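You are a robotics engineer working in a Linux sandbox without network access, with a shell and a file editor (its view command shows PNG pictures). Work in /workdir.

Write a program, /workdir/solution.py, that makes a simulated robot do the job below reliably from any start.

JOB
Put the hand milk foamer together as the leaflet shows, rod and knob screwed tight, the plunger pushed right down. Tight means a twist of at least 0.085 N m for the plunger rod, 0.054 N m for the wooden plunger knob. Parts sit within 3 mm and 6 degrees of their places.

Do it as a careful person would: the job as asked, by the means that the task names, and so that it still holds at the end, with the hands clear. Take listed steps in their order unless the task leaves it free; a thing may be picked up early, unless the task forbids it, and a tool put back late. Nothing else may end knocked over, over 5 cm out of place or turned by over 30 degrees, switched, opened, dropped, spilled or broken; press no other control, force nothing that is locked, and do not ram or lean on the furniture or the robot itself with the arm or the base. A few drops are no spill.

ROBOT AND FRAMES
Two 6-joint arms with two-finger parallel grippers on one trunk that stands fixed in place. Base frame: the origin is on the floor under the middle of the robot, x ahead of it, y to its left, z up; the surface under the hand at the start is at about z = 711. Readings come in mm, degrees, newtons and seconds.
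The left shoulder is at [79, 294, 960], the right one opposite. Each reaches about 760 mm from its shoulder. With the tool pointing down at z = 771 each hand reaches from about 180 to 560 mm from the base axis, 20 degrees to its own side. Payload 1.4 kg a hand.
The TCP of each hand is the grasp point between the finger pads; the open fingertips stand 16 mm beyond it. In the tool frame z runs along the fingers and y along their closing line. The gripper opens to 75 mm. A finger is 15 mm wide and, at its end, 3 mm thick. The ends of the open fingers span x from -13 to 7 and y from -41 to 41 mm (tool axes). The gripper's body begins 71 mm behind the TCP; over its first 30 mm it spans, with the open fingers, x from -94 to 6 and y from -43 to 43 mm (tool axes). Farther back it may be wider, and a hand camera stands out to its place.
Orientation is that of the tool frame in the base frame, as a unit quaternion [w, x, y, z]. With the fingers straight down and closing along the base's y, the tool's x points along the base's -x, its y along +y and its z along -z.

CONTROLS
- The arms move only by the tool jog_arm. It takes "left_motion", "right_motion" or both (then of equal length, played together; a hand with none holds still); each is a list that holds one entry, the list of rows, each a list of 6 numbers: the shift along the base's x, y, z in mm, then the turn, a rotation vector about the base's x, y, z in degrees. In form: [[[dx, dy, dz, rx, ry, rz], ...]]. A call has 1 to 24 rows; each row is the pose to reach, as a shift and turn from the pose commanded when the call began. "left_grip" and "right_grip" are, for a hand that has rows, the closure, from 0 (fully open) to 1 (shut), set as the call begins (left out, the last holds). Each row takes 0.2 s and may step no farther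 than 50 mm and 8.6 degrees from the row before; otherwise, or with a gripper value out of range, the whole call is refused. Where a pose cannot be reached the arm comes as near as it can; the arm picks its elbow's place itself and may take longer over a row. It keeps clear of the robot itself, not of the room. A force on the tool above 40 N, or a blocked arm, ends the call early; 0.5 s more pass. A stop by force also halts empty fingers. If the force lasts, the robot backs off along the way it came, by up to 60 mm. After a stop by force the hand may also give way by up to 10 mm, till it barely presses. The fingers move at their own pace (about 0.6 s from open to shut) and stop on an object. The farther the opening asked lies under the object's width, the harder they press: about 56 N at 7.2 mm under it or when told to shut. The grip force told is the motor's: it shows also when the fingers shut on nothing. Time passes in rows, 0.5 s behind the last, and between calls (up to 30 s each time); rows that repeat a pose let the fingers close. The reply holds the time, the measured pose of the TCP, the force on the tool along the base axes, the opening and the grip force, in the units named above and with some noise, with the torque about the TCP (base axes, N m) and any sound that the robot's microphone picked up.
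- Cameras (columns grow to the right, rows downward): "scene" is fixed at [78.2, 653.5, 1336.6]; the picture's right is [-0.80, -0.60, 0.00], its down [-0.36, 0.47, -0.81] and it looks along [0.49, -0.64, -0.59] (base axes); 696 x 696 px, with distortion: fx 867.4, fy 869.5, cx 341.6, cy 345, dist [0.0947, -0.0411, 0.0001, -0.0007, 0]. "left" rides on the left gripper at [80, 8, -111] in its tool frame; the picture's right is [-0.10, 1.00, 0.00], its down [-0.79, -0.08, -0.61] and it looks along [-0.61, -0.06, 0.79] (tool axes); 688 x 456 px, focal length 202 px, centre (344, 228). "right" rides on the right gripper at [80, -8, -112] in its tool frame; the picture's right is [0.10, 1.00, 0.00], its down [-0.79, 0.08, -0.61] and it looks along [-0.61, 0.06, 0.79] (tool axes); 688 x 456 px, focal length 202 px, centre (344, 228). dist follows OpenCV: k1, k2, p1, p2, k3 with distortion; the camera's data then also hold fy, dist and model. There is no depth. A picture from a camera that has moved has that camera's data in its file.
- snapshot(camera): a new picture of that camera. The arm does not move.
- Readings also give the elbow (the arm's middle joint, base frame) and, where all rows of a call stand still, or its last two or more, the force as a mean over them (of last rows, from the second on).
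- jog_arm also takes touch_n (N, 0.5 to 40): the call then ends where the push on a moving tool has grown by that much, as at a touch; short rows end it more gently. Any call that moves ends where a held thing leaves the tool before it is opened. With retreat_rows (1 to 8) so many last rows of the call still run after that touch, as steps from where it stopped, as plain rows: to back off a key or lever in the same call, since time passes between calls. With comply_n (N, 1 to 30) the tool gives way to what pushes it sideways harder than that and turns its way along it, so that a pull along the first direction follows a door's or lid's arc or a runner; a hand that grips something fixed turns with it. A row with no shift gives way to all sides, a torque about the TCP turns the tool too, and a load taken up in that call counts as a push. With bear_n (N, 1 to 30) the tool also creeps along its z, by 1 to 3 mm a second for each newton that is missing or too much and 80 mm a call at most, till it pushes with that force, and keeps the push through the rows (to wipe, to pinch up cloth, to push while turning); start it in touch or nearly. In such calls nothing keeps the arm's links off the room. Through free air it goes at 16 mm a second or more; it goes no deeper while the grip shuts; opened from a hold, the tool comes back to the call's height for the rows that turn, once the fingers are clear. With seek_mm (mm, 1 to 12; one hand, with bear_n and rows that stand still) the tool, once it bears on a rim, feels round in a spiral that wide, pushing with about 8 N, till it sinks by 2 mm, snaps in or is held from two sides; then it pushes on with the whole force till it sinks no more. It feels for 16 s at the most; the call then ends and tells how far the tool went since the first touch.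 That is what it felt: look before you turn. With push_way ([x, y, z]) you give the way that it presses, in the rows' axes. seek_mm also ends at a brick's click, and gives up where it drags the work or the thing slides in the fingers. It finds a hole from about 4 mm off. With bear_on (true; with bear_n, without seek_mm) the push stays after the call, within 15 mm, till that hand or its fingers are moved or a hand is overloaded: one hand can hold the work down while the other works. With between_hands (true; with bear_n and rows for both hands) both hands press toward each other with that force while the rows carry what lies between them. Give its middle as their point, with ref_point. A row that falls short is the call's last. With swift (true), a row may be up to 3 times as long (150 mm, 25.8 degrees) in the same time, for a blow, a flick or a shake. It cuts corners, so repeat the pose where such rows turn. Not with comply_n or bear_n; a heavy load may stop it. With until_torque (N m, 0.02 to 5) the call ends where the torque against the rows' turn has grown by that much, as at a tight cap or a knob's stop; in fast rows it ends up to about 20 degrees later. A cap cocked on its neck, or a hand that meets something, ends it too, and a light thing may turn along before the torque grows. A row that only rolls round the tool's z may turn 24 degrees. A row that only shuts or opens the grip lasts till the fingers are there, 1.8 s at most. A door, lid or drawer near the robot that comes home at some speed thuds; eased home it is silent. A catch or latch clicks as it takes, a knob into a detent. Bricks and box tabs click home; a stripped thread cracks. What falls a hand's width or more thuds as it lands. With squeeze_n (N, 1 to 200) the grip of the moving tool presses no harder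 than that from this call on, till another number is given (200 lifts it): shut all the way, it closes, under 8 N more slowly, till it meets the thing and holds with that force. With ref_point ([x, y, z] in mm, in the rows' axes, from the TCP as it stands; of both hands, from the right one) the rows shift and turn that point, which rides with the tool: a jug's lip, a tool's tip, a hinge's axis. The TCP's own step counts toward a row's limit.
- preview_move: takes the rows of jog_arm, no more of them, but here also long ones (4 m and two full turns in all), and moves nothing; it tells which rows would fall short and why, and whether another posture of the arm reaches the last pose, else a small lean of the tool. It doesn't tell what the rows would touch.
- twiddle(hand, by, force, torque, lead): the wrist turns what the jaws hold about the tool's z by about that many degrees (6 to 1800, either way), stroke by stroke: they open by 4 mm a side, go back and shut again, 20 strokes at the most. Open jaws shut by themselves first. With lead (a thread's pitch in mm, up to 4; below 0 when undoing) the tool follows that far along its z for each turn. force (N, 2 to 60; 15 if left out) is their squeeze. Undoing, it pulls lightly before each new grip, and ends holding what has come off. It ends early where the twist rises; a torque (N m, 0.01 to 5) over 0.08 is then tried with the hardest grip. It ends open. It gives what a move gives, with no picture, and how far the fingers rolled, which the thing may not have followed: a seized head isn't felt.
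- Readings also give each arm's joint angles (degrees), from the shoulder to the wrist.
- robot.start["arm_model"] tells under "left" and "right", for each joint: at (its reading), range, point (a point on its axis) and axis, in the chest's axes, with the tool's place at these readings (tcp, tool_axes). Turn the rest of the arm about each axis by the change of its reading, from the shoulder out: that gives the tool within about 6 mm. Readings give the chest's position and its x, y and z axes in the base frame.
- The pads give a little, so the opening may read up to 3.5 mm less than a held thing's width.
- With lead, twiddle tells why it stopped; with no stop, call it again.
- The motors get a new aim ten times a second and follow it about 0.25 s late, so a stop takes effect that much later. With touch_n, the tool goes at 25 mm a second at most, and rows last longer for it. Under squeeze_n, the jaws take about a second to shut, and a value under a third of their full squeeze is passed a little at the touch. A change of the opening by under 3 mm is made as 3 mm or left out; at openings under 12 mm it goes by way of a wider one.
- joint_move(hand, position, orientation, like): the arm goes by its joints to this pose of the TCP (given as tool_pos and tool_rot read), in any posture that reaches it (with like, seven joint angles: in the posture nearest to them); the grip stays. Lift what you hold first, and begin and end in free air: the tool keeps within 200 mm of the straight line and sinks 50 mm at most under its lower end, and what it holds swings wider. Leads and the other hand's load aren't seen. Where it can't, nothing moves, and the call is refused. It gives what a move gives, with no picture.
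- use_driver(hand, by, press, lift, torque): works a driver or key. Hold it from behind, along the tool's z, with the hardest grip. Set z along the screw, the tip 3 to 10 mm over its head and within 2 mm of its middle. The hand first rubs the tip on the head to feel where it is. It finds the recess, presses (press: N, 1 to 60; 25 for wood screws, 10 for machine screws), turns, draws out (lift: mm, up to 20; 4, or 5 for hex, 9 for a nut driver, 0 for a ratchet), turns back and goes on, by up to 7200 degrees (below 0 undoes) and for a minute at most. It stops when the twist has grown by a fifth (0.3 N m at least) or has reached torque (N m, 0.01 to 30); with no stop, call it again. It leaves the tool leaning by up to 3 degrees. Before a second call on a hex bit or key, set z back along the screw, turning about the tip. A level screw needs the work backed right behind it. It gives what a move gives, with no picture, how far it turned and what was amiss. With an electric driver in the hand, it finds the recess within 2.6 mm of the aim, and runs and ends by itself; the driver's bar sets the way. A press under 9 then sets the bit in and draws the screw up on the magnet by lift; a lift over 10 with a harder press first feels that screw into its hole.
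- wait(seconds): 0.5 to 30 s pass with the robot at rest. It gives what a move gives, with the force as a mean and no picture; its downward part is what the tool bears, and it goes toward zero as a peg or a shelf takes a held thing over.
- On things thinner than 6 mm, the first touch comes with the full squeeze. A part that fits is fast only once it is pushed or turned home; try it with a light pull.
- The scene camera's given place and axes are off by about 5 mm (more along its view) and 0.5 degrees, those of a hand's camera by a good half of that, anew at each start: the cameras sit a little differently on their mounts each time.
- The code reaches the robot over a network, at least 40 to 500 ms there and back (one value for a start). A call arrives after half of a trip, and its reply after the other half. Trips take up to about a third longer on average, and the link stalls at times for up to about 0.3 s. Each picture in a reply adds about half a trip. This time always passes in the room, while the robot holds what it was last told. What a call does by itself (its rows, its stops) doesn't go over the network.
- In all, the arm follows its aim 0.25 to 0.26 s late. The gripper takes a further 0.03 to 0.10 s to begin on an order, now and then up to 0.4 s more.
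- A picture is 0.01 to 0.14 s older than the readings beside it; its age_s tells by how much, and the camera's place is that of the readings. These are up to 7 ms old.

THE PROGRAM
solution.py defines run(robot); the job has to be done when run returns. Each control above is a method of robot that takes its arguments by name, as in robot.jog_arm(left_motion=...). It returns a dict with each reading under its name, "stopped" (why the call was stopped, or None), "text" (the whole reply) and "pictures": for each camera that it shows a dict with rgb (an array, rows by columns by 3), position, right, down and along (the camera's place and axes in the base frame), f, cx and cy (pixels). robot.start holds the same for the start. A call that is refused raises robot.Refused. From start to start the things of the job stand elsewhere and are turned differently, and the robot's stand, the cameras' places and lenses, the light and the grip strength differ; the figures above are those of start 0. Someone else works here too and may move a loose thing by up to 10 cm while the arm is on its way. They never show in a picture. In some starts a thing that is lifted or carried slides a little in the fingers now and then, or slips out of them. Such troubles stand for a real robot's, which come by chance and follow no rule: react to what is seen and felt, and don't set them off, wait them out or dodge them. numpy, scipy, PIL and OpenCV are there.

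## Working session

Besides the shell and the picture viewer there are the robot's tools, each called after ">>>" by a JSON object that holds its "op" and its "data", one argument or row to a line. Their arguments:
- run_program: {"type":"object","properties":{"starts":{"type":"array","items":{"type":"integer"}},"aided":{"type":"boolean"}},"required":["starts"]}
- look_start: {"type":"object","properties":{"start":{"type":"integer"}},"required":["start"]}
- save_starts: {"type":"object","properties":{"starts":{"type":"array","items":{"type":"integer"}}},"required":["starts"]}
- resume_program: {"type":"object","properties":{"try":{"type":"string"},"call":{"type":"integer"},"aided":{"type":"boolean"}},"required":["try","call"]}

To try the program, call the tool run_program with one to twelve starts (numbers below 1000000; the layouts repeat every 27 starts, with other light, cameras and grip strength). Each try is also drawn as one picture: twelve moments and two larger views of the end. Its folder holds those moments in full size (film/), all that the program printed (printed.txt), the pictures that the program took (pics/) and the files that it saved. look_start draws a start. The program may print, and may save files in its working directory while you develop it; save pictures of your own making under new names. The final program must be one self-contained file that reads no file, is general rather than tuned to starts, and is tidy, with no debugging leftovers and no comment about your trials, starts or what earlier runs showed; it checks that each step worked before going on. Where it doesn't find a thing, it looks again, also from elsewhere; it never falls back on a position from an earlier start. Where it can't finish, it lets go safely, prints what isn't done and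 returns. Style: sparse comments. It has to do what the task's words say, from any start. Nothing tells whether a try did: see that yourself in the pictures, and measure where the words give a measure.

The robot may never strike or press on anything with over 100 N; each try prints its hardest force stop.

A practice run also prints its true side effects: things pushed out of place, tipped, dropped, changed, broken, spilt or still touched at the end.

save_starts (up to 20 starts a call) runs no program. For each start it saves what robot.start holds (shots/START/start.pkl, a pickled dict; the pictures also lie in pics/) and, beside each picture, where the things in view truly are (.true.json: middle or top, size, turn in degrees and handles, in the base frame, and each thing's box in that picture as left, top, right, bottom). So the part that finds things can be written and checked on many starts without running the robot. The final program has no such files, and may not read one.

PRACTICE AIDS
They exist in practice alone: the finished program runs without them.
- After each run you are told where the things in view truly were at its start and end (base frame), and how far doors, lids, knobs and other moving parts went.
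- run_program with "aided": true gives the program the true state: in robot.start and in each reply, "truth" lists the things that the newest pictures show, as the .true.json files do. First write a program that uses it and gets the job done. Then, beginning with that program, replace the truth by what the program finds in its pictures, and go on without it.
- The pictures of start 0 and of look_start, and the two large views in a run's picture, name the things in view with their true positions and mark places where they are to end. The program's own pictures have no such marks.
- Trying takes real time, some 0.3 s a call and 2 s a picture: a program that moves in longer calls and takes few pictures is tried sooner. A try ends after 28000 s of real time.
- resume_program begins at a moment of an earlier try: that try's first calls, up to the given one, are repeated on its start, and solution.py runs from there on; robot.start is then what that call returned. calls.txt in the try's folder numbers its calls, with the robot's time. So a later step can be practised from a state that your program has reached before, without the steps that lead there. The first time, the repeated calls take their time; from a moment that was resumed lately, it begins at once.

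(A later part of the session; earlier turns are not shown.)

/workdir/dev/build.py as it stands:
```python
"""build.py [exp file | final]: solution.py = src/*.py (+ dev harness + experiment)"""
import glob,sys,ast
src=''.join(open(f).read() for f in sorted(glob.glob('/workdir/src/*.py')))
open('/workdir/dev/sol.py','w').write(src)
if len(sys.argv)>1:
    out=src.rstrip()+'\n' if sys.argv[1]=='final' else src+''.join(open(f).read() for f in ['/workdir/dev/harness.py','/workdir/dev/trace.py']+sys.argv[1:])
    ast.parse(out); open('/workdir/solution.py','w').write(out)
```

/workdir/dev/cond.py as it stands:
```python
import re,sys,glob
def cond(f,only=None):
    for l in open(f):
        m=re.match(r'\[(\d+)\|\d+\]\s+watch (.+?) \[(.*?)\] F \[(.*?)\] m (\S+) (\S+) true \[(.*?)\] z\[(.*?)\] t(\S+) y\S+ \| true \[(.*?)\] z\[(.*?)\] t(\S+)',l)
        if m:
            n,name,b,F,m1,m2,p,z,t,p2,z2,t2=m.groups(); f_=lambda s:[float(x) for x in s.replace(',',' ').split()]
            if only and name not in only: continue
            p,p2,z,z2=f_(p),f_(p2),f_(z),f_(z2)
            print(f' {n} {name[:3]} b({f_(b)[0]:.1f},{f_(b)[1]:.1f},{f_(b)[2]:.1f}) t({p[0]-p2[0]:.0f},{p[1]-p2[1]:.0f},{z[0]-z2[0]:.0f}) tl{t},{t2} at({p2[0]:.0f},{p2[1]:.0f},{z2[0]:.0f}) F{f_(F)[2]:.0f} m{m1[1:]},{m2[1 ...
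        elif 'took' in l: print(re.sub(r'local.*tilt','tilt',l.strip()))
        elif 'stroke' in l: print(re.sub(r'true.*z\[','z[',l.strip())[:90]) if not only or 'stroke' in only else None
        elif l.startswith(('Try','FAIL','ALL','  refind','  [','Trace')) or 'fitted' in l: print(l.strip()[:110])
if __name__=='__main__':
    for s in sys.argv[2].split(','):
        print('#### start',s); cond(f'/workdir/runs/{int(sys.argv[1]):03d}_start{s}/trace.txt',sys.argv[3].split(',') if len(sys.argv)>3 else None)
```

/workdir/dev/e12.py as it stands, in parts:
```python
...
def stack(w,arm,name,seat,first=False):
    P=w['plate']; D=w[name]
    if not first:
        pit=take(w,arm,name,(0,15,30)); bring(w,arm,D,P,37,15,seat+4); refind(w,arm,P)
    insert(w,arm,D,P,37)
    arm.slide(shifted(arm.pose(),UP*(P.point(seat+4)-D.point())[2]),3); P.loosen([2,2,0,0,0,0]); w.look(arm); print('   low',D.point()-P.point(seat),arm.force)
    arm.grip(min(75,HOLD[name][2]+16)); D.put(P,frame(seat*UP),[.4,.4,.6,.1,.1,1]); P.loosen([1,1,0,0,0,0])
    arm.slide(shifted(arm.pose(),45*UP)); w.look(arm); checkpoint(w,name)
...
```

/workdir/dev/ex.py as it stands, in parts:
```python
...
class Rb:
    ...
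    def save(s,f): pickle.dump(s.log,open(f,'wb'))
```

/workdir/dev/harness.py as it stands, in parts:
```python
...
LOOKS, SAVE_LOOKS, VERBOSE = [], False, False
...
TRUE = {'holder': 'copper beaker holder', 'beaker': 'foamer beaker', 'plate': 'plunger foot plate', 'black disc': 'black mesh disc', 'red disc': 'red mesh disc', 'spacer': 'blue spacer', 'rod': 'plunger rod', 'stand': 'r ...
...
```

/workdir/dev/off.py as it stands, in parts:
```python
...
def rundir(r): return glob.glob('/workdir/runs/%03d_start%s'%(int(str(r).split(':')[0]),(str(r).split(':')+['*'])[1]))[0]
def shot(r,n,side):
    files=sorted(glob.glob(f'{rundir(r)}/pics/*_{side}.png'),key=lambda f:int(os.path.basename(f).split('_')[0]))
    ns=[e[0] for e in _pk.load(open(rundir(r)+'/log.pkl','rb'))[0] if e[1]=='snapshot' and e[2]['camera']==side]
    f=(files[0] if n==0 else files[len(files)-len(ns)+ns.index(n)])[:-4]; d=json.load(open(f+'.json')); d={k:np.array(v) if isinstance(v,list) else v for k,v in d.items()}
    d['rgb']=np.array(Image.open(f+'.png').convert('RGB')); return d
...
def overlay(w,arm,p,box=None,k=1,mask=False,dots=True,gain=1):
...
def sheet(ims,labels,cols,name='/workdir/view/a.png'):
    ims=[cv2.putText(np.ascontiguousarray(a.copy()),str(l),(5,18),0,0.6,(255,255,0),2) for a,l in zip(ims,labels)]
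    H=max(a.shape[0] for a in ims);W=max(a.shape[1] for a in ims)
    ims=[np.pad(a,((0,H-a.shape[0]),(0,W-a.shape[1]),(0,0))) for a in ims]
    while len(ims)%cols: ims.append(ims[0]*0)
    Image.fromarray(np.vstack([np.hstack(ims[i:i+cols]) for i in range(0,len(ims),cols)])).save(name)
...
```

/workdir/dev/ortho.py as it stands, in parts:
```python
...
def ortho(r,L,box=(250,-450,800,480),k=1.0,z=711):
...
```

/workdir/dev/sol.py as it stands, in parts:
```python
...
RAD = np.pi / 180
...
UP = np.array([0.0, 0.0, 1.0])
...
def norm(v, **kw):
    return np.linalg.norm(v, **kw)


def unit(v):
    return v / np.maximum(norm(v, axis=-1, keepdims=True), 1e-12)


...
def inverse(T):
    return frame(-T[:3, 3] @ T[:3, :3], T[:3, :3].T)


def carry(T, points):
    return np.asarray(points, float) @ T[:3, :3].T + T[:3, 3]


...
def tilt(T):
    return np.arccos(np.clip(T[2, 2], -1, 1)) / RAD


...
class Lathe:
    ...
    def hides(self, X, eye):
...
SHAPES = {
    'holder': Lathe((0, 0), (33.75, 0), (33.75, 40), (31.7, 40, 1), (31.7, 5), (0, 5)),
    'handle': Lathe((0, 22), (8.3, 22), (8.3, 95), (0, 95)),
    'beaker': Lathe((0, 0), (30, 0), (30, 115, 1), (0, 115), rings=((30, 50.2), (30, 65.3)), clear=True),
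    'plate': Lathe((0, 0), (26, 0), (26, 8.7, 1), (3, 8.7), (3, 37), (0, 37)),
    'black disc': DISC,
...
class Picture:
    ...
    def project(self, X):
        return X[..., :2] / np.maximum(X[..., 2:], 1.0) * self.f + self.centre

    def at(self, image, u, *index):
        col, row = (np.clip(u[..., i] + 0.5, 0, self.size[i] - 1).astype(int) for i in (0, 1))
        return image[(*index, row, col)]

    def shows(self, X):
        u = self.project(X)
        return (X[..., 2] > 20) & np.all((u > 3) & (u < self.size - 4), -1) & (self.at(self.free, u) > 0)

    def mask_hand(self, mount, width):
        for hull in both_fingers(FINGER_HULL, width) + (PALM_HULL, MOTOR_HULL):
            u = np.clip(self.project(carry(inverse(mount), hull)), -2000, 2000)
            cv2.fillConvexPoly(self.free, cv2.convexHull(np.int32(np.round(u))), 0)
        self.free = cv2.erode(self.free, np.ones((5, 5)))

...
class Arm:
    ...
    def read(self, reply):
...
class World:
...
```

```bash
cd /workdir; cat > dev/bias.py <<'E'
import sys
exec(open('/workdir/dev/off.py').read().split("if __name__")[0])
R=int(sys.argv[1]); rows=collections.defaultdict(list)
TG={'beaker':'holder','black disc':'plate','spacer':'plate','red disc':'plate','rod':'plate','plate':'beaker','lid':'rod','knob':'rod'}
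def tp(truth,n):
    t=truth.get(TRUE[n])
    if t is None: return None
    c=np.array(t['centre'],float)
    if n=='holder': c[:2]-=17.5*np.array([np.cos(t['yaw']*RAD),np.sin(t['yaw']*RAD)])
    c[2]=sum(t['foot_top_z'])/2+( (40-95)/2 if n=='holder' else 0); return c
for d in sorted(glob.glob(f'/workdir/runs/{R:03d}_start*')):
    log,L=_pk.load(open(d+'/log.pkl','rb')); truth={}; T={}
    for n,name,kw,r in log:
        for x in r.get('truth') or []: truth[x['name']]=x
        T[n]=dict(truth)
    for l in L:
        if not l['held'] or l['n'] not in T: continue
        h='plate' if 'plate' in l['held'] else l['held'][0]
        if h not in TG: continue
        g=TG[h]; mid=lambda n:carry(l['poses'][n],[0,0,SHAPES[n].height/2])
        if norm((mid(h)-mid(g))[:2])>8: continue
        v=unit((mid(g)-l['cam'][:3,3])*[1,1,0]); A=np.array([v,np.cross(UP,v),UP])
        tool=l['cam']@inverse(l['mount'])
        eh,eg=A@(mid(h)-tp(T[l['n']],h)),A@(mid(g)-tp(T[l['n']],g))
        rows[h,d.split('start')[1],l['side'][0],round((180-tilt(tool))/15)*15].append([*eh,*eg,*(eh-eg)])
for k in sorted(rows):
    a=np.array(rows[k]); f=lambda x:' '.join('%5.1f'%v for v in x); m=np.median(a[:6],0)
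    print('%-10s %2s %s %2d n%3d'%(*k,len(a)),'held',f(m[:3]),'| tgt',f(m[3:6]),'| rel',f(m[6:]),'| all',f(np.median(a,0)[6:]))
E
python3 dev/bias.py 30
```

```text
beaker      0 l 15 n  6 held  -0.4  -0.1   0.9 | tgt  -0.4   0.5   0.0 | rel   0.0  -0.7   0.9 | all   0.0  -0.7   0.9
beaker      1 r 15 n 28 held   8.6  -1.9  -4.7 | tgt   0.4  -0.7  -0.0 | rel   8.1  -1.2  -4.7 | all   1.0  -1.4  -1.4
beaker     13 r 15 n  7 held   0.0  -0.2   1.1 | tgt  -0.1  -0.7  -0.0 | rel   0.2   0.4   1.2 | all  -0.0   0.4   1.1
beaker     17 l 30 n 29 held  -0.4   0.8   0.2 | tgt  11.0  -3.3   0.0 | rel -11.4   4.1   0.1 | all -10.7   4.1   0.2
beaker      2 r 15 n  7 held  -0.9  -0.1   0.9 | tgt  -0.0  -0.1   0.0 | rel  -0.9   0.1   1.0 | all  -0.9   0.2   0.9
beaker     21 l 15 n  6 held   2.4   0.3  -1.2 | tgt  -0.1   0.5  -0.1 | rel   2.0  -0.2  -1.1 | all   2.0  -0.2  -1.1
beaker      3 l 15 n  8 held   0.0   0.3   0.5 | tgt  -0.1  -0.2   0.0 | rel   0.1   0.5   0.5 | all  -0.2   0.5   0.4
beaker      4 r 30 n  7 held  -0.0  -0.6   0.6 | tgt   0.4  -0.6   0.0 | rel  -0.5   0.0   0.6 | all  -0.5   0.0   0.4
beaker      6 l 30 n 11 held   1.0  -0.8   1.0 | tgt   1.4  -0.7  -0.0 | rel  -0.4  -0.1   1.0 | all  -0.7  -0.2   1.0
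beaker      7 l 30 n  6 held  -0.2   0.1   0.5 | tgt   0.6  -0.7   0.0 | rel  -1.0   0.7   0.5 | all  -1.0   0.7   0.5
beaker      9 l 30 n  7 held   0.0   0.1   0.4 | tgt   0.3  -0.4  -0.0 | rel  -0.2   0.4   0.4 | all  -0.3   0.3   0.4
black disc  0 l  0 n 87 held   0.3   0.3   0.4 | tgt   0.2   0.5   0.0 | rel   0.0  -0.0   0.4 | all  -1.9  -0.0   1.0
black disc  1 r 30 n175 held   0.4   0.8  -0.4 | tgt   0.5   0.3   0.0 | rel  -0.0   0.5  -0.4 | all  -3.0   0.2   1.6
black disc  1 r 45 n  1 held  -2.8   0.8   0.8 | tgt   0.7   0.0  -0.4 | rel  -3.5   0.8   1.2 | all  -3.5   0.8   1.2
black disc 13 l  0 n  9 held  -0.4   0.4   0.6 | tgt   0.3  -0.0  -0.1 | rel  -0.6   0.4   0.7 | all  -0.6   0.2   0.8
black disc 13 r 30 n 61 held   0.7   0.3  -0.7 | tgt  -0.3   0.4  -0.0 | rel   0.9   0.0  -0.7 | all  -0.9  -0.1   0.2
black disc 17 r 15 n116 held   0.4   0.5  -0.0 | tgt   0.3   0.7   0.0 | rel   0.1  -0.3  -0.0 | all  -0.7   0.0   0.4
black disc  2 r  0 n 66 held   0.0  -0.1  -0.4 | tgt  -0.4   0.1  -0.0 | rel   0.4  -0.0  -0.4 | all  -0.4   0.2  -0.1
black disc 21 r  0 n 79 held   0.3   0.3  -0.7 | tgt   0.1   0.4  -0.1 | rel  -0.0  -0.2  -0.6 | all  -1.1   0.0   1.0
black disc  3 r 45 n 83 held   2.2  -0.1  -0.7 | tgt  -0.2   0.3   0.1 | rel   2.4  -0.3  -0.7 | all   1.6   0.1  -0.6
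black disc  4 r 15 n 81 held   0.1  -0.1  -0.8 | tgt   0.1   0.2   0.0 | rel   0.1  -0.1  -0.9 | all  -0.7   0.0  -0.1
black disc  6 l 15 n123 held  -0.2   0.5  -0.2 | tgt  -0.2   0.5  -0.0 | rel  -0.0  -0.1  -0.2 | all  -2.1   0.1   1.5
black disc  7 l  0 n 90 held  -0.5   0.0  -0.2 | tgt  -0.1   0.3   0.1 | rel  -0.3  -0.2  -0.3 | all  -0.9  -0.2   0.0
black disc  9 r 30 n  6 held  -0.5   0.1   0.3 | tgt  -0.4  -0.2   0.0 | rel  -0.1   0.3   0.3 | all  -0.1   0.3   0.3
knob       13 r 15 n  8 held   0.8  -0.5   0.4 | tgt   0.1  -0.9  -0.4 | rel   0.7   0.4   0.9 | all   1.0   0.4   0.6
knob        4 r  0 n 22 held  -0.2  -0.1  -0.3 | tgt   0.4  -0.3  -0.7 | rel  -0.6   0.3   0.4 | all  -0.3   0.9  -0.2
knob        9 r 30 n  7 held   2.1   0.9   1.0 | tgt   1.3   0.7   2.6 | rel   0.9   0.2  -1.6 | all   1.0   0.2  -1.6
lid        13 r 45 n  7 held   0.2  -1.6   0.5 | tgt   0.1  -1.1  -0.9 | rel   0.2  -0.4   1.4 | all   0.3  -0.4   1.4
lid         4 r 30 n  7 held  -0.3  -0.2   0.1 | tgt  -1.0  -0.5  -0.5 | rel   0.7   0.3   0.6 | all   0.7   0.2   0.6
lid         9 l 15 n 10 held   0.0   1.4  -0.8 | tgt  -0.7   1.3   2.8 | rel   0.7   0.1  -3.7 | all   0.6   0.1  -3.4
plate      13 r 45 n  7 held   0.1  -0.8   0.7 | tgt   0.4  -1.0  -0.0 | rel  -0.4   0.2   0.7 | all  -0.4   0.1   0.6
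plate       4 r 30 n 11 held  -0.7   0.2  -0.4 | tgt  -0.6  -0.3   0.3 | rel  -0.1   0.5  -0.7 | all  -0.3   0.3  -0.7
plate       9 r 30 n  8 held   1.5   2.2   0.3 | tgt   2.2   2.4  -0.1 | rel  -0.6   0.1   0.4 | all  -0.3   0.6   0.1
red disc   13 r 30 n198 held  -1.3   0.0  -0.1 | tgt  -0.1  -0.1  -0.1 | rel  -1.3   0.1  -0.0 | all  -2.2   0.4   0.3
red disc    4 r 15 n 18 held  -0.5  -0.1  -0.1 | tgt  -0.2   0.3  -0.0 | rel  -0.2  -0.3  -0.1 | all  -0.4   0.2   0.2
red disc    9 r  0 n  9 held  -1.1   0.3   2.1 | tgt  -0.1  -0.0  -0.0 | rel  -0.9   0.4   2.2 | all  -1.2   0.3   2.1
rod        13 l 45 n 14 held   0.1  -0.9  -0.7 | tgt   1.6  -0.8  -0.8 | rel  -1.6  -0.1   0.3 | all  -1.4  -0.3   1.0
rod         4 r 30 n  5 held   0.1   0.1   0.5 | tgt   0.3   0.0  -0.0 | rel  -0.2   0.1   0.5 | all  -0.2   0.1   0.5
rod         9 r 45 n 53 held  -1.6   0.9   1.7 | tgt  -0.7   0.5  -0.5 | rel  -0.7   0.4   2.2 | all   6.5  -0.1   4.5
spacer     13 l 15 n 35 held   1.1   0.1  -2.0 | tgt  -2.5   0.6  -0.1 | rel   3.6  -0.6  -1.9 | all   2.8  -0.4  -1.9
spacer      4 l 15 n  6 held  -0.4  -0.1  -0.2 | tgt  -0.0  -0.1  -0.0 | rel  -0.3   0.0  -0.2 | all  -0.3   0.0  -0.2
spacer      9 r 30 n  6 held   0.1   0.2   0.1 | tgt  -0.3  -0.3   0.0 | rel   0.5   0.6   0.0 | all   0.5   0.6   0.0
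```

```bash
cd /workdir; cat > dev/lv.py <<'E'
"""lv.py run:start n,n,.. [zoom] [focus thing] [nodots]: overlays from the LOOKS log"""
import sys
exec(open('/workdir/dev/off.py').read().split("if __name__")[0])
class FB:
    def __init__(s,n,T): s.name,s.shape,s.T=n,SHAPES[n],T
    def pose(s): return s.T
class FW:
    edges_of=World.edges_of
    def __init__(s,l): s.b=[FB(n,T) for n,T in l['poses'].items()]; s.l=l
    def present(s): return s.b
    def camera(s): return s.l['cam']
def lk(r): return _pk.load(open(rundir(r)+'/log.pkl','rb'))[1]
def view(r,n,k=1,focus=None,dots=True,L=None,h=230):
    L=L or lk(r); l=min(L,key=lambda l:abs(l['n']-n)); p=Picture(shot(r,l['n'],l['side'])); p.mask_hand(l['mount'],l['width']); w=FW(l)
    c=np.array([344,200.]) if not focus else p.project(carry(inverse(l['cam']),carry(l['poses'][focus],[0,0,SHAPES[focus].height/2])))
    h=int(h/k); box=None if k==1 else (int(c[0])-h,int(c[1])-h,int(c[0])+h,int(c[1])+h)
    return overlay(w,w,p,box,k,dots=dots)[::-1,::-1],f"{r} {l['n']} "+' '.join(f'{a[:3]}{v:.1f}' for a,v in l['seen'].items() if a in (l['held']+[focus]))
if __name__=='__main__':
    ims=[];lab=[]
    for a in sys.argv[1:]:
        r,n,k,f,*d=a.split(','); i,t=view(r,int(n),float(k),f or None,not d); ims.append(i); lab.append(t)
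    sheet(ims,lab,3 if ims[0].shape[1]<600 else 2)
E
grep -n "beaker\|holder" runs/030_start17/trace.txt | cut -c1-200 | head -12; grep "brought black\|brought spacer" runs/030_start3/trace.txt | head -1 | cut -c1-100
```

```text
2:== cp 15 1 setting out the holder t=30.9
3:[32|62] took holder holder left 30 w 67.6 local [ 8.2   0.13 26.94] tilt 2.0 m 0.81
4:[37|70] brought holder [525.95 205.37 725.15] local [-17.25  -2.91  38.49] tilt 3.1 w 67.2 true [502.0, 207.0] z[708.0, 843.0] t25 y-27
5:[43|79] down holder [531.03 206.57 711.  ] true [519.0, 208.0] z[711.0, 806.0] t0 y-25
6:Trying again: the holder is still too far away
7:Trying again: the fingers missed the holder
8:Trying again: the fingers missed the holder
9:Trying again: holder
10:== cp 67 2 the beaker in the holder t=128.1
11:  refind beaker [601. 163. 711.] by 59.8 {'black disc': np.float64(0.9545454545454546), 'stand': np.float64(0.9285714285714286), 'rod': np.float64(0.9176470588235294), 'handle': np.float64(0.027777
12:Trying again: beaker
13:[80|153] took beaker beaker left 30 w 59.5 local [45.78  0.12 91.12] tilt 1.5 m 0.84
[69|125] brought black disc [416.98 203.   764.8 ] local [ 0.17  0.17 14.58] tilt 0.3 w 50.8 true [4
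```

```bash
cd /workdir; python3 dev/lv.py 30:17,32,1.7,holder 30:17,37,1.7,holder 30:17,90,1.7,holder 30:1,95,1.7,beaker 30:13,350,3.5,spacer 30:9,222,3.5,plate
```

```text
(no output)
```

View /workdir/view/a.png

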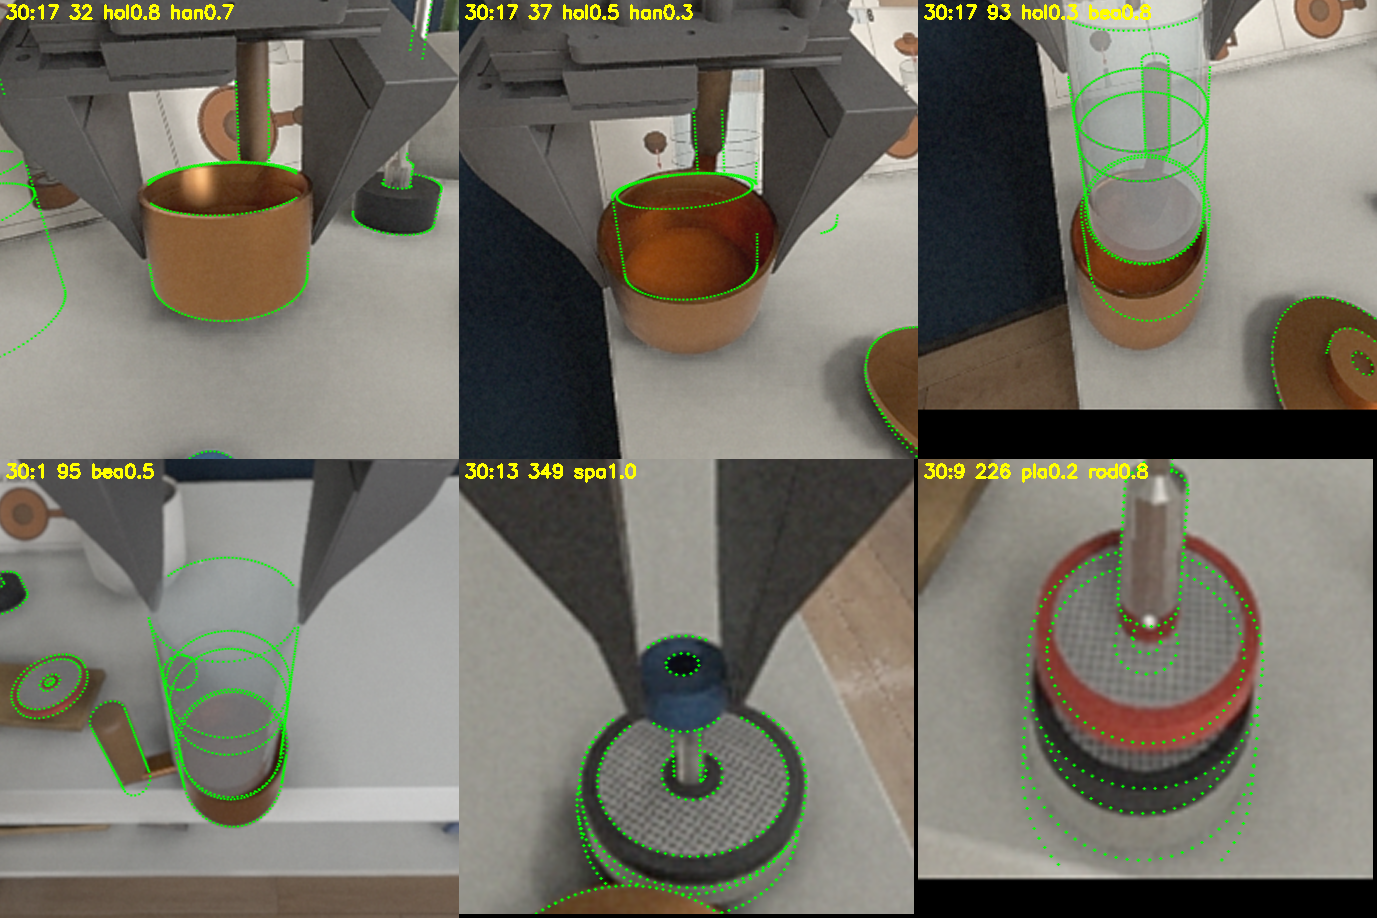

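```bash
cd /workdir
python3 - <<'E'
from PIL import Image
import numpy as np,glob,cv2
ims=[]
for s in (0,1,2,3,4,6,7,9,11,13,17,21):
    f=sorted(glob.glob(f'runs/030_start{s}/pics/*_left.png'))[1]
    im=np.array(Image.open(f).convert('RGB'))[::-1,::-1]; im=cv2.resize(im,None,fx=.667,fy=.667,interpolation=cv2.INTER_AREA); cv2.putText(im,str(s),(5,20),0,.7,(255,255,0),2); ims.append(im)
Image.fromarray(np.vstack([np.hstack(ims[i:i+3]) for i in range(0,12,3)])).save('view/a.png')
E
```

```text
(no output)
```

View /workdir/view/a.png

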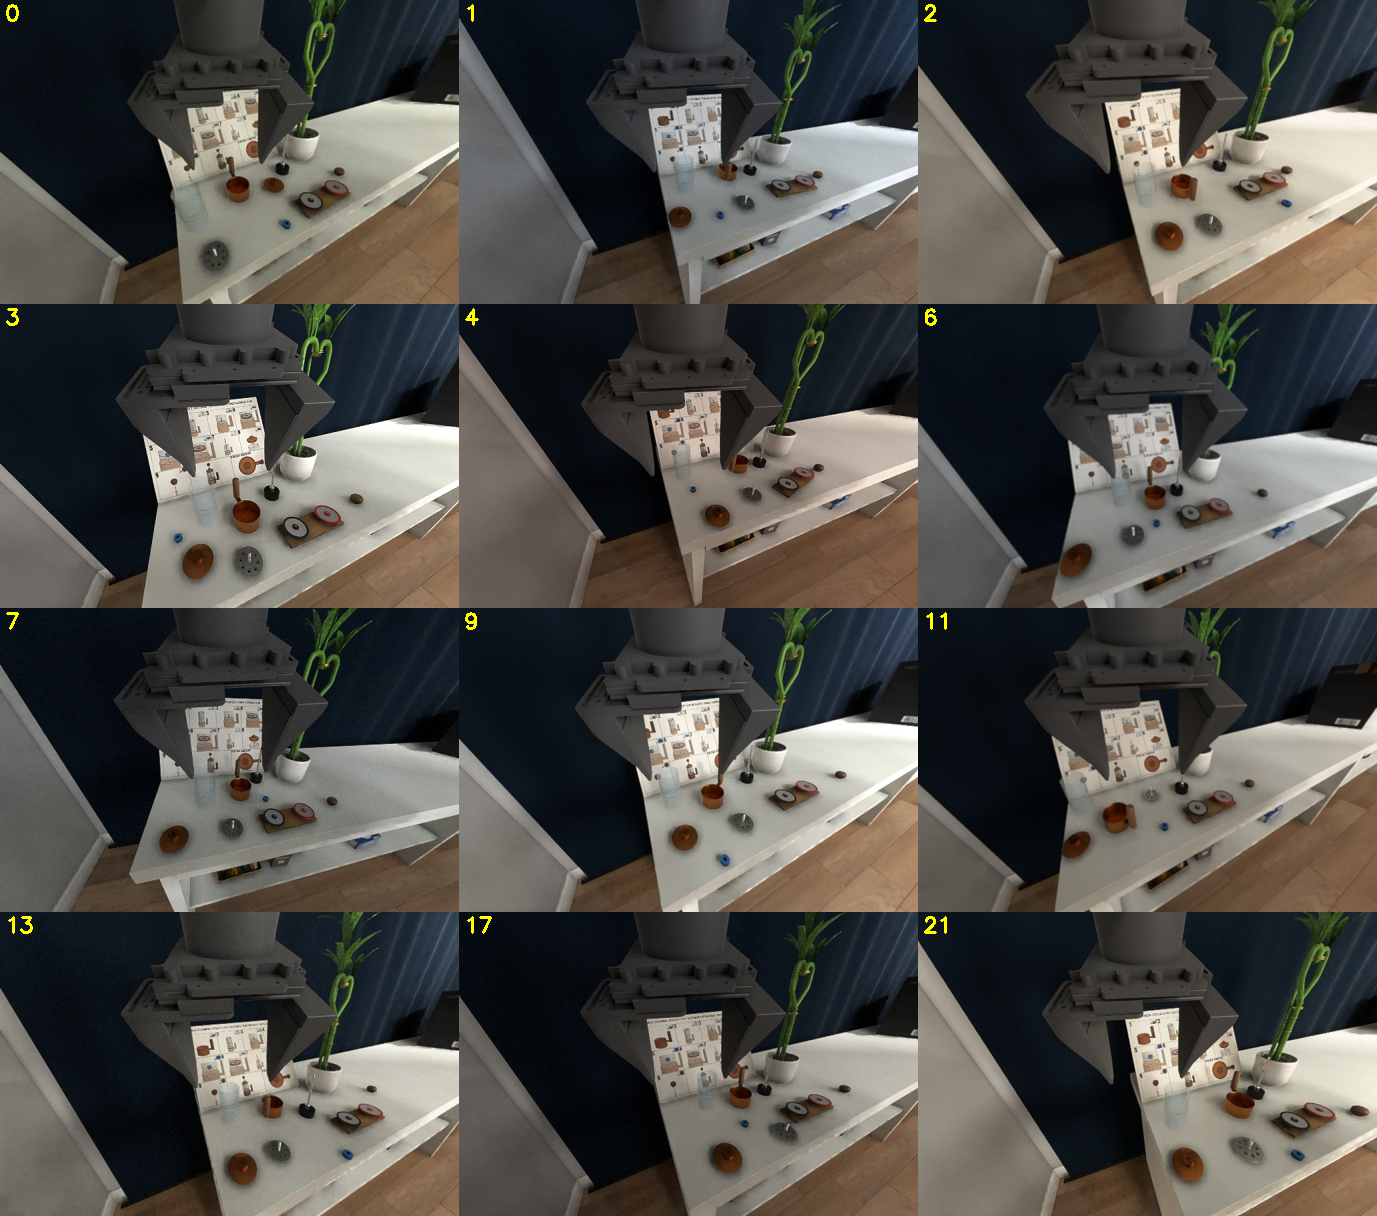

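```bash
cd /workdir; cat > dev/col.py <<'E'
exec(open('/workdir/dev/lv.py').read().split("if __name__")[0])
data=collections.defaultdict(list); rng=np.random.default_rng(0)
for s in (0,1,2,3,4,6,7,9,11,13,17,21):
    r=f'30:{s}'; L=lk(r); L=L[:8]+[L[i] for i in rng.choice(len(L),10)]
    for l in L:
        p=Picture(shot(r,l['n'],l['side'])); p.mask_hand(l['mount'],l['width'])
        rgb=cv2.GaussianBlur(p.rgb.astype(np.float32),(0,0),.6); px=rgb[::3,::3].reshape(-1,3); g=px.min(1); lo,hi=np.percentile(g,[80,95]); white=np.median(px[(g>=lo)&(g<=hi)],0)
        c=(rgb+3)/(white+3); F=np.log(np.stack([c[...,0]/c[...,1],c[...,2]/c[...,1],c[...,1]],-1))
        eye=l['cam'][:3,3]; data['white',0].append([[np.log(white[0]/white[1]),np.log(white[2]/white[1]),white[1]]])
        for n,T in l['poses'].items():
            if l['seen'].get(n,0)<.6 or norm(T[:3,3]-eye)>400: continue
            sh=SHAPES[n]
            for i,(a,e) in enumerate(zip(sh.corner,sh.side)):
                if norm(e)<2.9 or (a[0]==0 and e[0]==0): continue
                t=.5+(rng.random(30)-.5)*max(0,1-3/norm(e)); az=rng.random(30)*6.28; q=a+t[:,None]*e; X=np.c_[q[:,0]*np.cos(az),q[:,0]*np.sin(az),q[:,1]]
                X=carry(T,X[~sh.hides(X,carry(inverse(T),eye))])
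                for m,U in l['poses'].items():
                    if m!=n and m!='beaker' and len(X): X=X[~SHAPES[m].hides(carry(inverse(U),X),carry(inverse(U),eye))]
                Y=carry(inverse(l['cam']),X); Y=Y[p.shows(Y)]
                if len(Y)>3: data[n,i].append(p.at(F,p.project(Y)))
        X=np.c_[rng.uniform(440,600,30),rng.uniform(-350,200,30),np.full(30,711)]; Y=carry(inverse(l['cam']),X); Y=Y[p.shows(Y)]; data['table',0].append(p.at(F,p.project(Y)))
for k in sorted(data):
    a=np.vstack(data[k])
    if len(a)>150: print('%-10s %d %s n%5d'%(*k,SHAPES[k[0]].corner[k[1]] if k[0] in SHAPES else '',len(a)),*('%s %5.2f %5.2f %5.2f'%(t,*np.percentile(a[:,j],[12,50,88])) for j,t in enumerate(('r','| b','| L'))))
E
python3 dev/col.py
```

```text
Traceback (most recent call last):
  File "/workdir/dev/col.py", line 1, in <module>
    exec(open('/workdir/dev/lv.py').read().split("if __name__")[0])
    ~~~~^^^^^^^^^^^^^^^^^^^^^^^^^^^^^^^^^^^^^^^^^^^^^^^^^^^^^^^^^^^
  File "<string>", line 3
    exec(open('/workdir/dev/off.py').read().split("
                                                  ^
SyntaxError: unterminated string literal (detected at line 3)
```

```bash
cd /workdir; sed -i 's/split("if __name__")/split("\\nif __na"+"me__")/' dev/lv.py dev/col.py dev/ortho.py dev/bias.py; python3 dev/col.py
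```

```text
beaker     1 [30.  0.] n  619 r -0.06 -0.02  0.08 | b -0.02  0.02  0.05 | L -0.62 -0.24 -0.08
beaker     2 [ 30. 115.] n 1044 r -0.05 -0.03 -0.01 | b  0.01  0.03  0.05 | L -0.43 -0.15  0.09
black disc 1 [26.  0.] n 1336 r -0.01  0.04  0.17 | b -0.20 -0.02  0.02 | L -1.85 -1.53 -1.10
black disc 2 [26.  5.] n 3045 r -0.04  0.01  0.07 | b -0.06  0.00  0.06 | L -2.23 -1.79 -1.31
black disc 4 [21.99  4.  ] n 3373 r -0.02 -0.01  0.01 | b  0.01  0.03  0.05 | L -0.84 -0.59 -0.38
black disc 6 [7. 5.] n 3189 r -0.03  0.02  0.15 | b -0.16  0.00  0.06 | L -2.20 -1.87 -1.28
black disc 7 [3.25 5.  ] n  964 r -0.03  0.15  0.25 | b -0.36 -0.18  0.05 | L -2.57 -1.61 -0.87
handle     1 [ 8.3 22. ] n  492 r -0.02  0.27  0.35 | b -0.39 -0.27  0.02 | L -1.38 -0.80 -0.20
handle     2 [ 8.3 95. ] n  877 r -0.00  0.28  0.32 | b -0.35 -0.27  0.01 | L -1.37 -1.04 -0.43
holder     1 [33.75  0.  ] n  925 r  0.16  0.45  0.58 | b -0.77 -0.50 -0.10 | L -1.25 -0.94 -0.65
holder     3 [31.7 40. ] n  876 r -0.00  0.37  1.26 | b -1.22 -0.22  0.03 | L -2.50 -0.93 -0.40
holder     4 [31.7  5. ] n  681 r  0.03  0.20  1.02 | b -1.67 -0.06  0.02 | L -1.86 -0.68 -0.47
knob       1 [7.65 0.  ] n  222 r  0.05  0.12  0.23 | b -0.24 -0.10 -0.03 | L -2.33 -1.37 -0.78
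knob       2 [13.35  9.1 ] n  724 r  0.07  0.19  0.29 | b -0.29 -0.17 -0.06 | L -1.59 -1.06 -0.62
knob       3 [13.35 17.8 ] n 1243 r  0.07  0.24  0.32 | b -0.34 -0.22 -0.07 | L -1.45 -0.96 -0.60
knob       4 [ 9.8 22.7] n 1608 r  0.20  0.31  0.33 | b -0.38 -0.34 -0.17 | L -1.33 -1.10 -0.83
lid        1 [26.  0.] n  174 r  0.28  0.48  0.57 | b -0.99 -0.63 -0.21 | L -1.68 -1.39 -0.96
lid        3 [30.3  7.7] n 1210 r  0.19  0.35  0.48 | b -0.64 -0.31 -0.13 | L -1.16 -0.98 -0.76
lid        4 [30.3 10.7] n 2180 r  0.45  0.54  0.63 | b -0.91 -0.74 -0.42 | L -1.80 -1.35 -1.02
lid        5 [11.  14.8] n 1206 r  0.54  0.75  0.93 | b -1.36 -0.98 -0.54 | L -1.92 -1.47 -1.06
lid        6 [11. 26.] n 2397 r  0.38  0.52  0.59 | b -0.90 -0.71 -0.36 | L -1.95 -1.54 -1.06
plate      1 [26.  0.] n 1114 r -0.02 -0.00  0.09 | b -0.09 -0.02  0.00 | L -0.86 -0.56 -0.41
plate      2 [26.   8.7] n 1521 r -0.03 -0.00  0.02 | b -0.04 -0.01  0.01 | L -1.24 -0.99 -0.58
plate      3 [3.  8.7] n  797 r -0.02 -0.00  0.02 | b -0.03  0.01  0.04 | L -1.03 -0.47  0.16
plate      4 [ 3. 37.] n 1790 r -0.02 -0.00  0.04 | b -0.04  0.00  0.04 | L -1.33 -0.75 -0.27
red disc   1 [26.  0.] n 1125 r  0.47  0.79  1.04 | b -0.27 -0.15 -0.04 | L -1.78 -1.33 -0.97
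red disc   2 [26.  5.] n 2404 r  0.39  0.85  1.08 | b -0.17 -0.09 -0.00 | L -1.62 -1.35 -0.88
red disc   4 [21.99  4.  ] n 2424 r -0.02  0.01  0.09 | b  0.01  0.02  0.04 | L -0.76 -0.54 -0.41
red disc   6 [7. 5.] n 2197 r  0.43  0.77  1.01 | b -0.23 -0.12 -0.05 | L -1.62 -1.36 -1.00
red disc   7 [3.25 5.  ] n  576 r  0.33  0.52  0.95 | b -0.44 -0.32 -0.24 | L -1.88 -1.15 -0.75
rod        1 [7. 0.] n  497 r -0.02  0.01  0.06 | b -0.04 -0.00  0.03 | L -1.90 -0.88 -0.45
rod        2 [ 7.  27.5] n 1144 r -0.01  0.01  0.03 | b -0.05 -0.02  0.01 | L -0.69 -0.42 -0.07
rod        3 [ 3.1 30.7] n  748 r -0.01  0.02  0.07 | b -0.06 -0.02  0.01 | L -0.53 -0.29  0.01
rod        5 [  2.45 123.31] n  574 r -0.02  0.01  0.05 | b -0.06 -0.01  0.03 | L -0.96 -0.55 -0.11
spacer     1 [8.9 0. ] n  975 r -0.56 -0.29 -0.12 | b  0.16  0.32  0.46 | L -1.37 -1.08 -0.69
spacer     2 [ 8.9 10. ] n 1963 r -0.69 -0.57 -0.38 | b  0.38  0.46  0.49 | L -1.12 -0.89 -0.74
spacer     3 [ 3.3 10. ] n  499 r -1.14 -0.76 -0.30 | b  0.38  0.54  0.76 | L -2.34 -1.83 -1.29
stand      1 [22.7  0. ] n  880 r -0.06 -0.02  0.01 | b -0.02  0.03  0.09 | L -2.10 -1.76 -0.88
stand      2 [22.7 22. ] n 1489 r -0.02  0.01  0.06 | b -0.04  0.00  0.04 | L -2.13 -1.63 -0.94
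table      0  n 4294 r -0.02 -0.00  0.20 | b -0.09 -0.01  0.02 | L -1.02 -0.19  0.01
white      0  n  216 r -0.01  0.01  0.04 | b -0.10 -0.06 -0.03 | L 137.50 158.19 193.60
```

```bash
cd /workdir; python3 dev/lv.py 30:4,797,2.4,rod,n 30:13,1423,2.4,rod,n 30:9,679,2.4,rod,n 30:4,700,2.4,rod,n 30:13,1474,2.4,rod 30:9,701,2.4,rod
```

```text
(no output)
```

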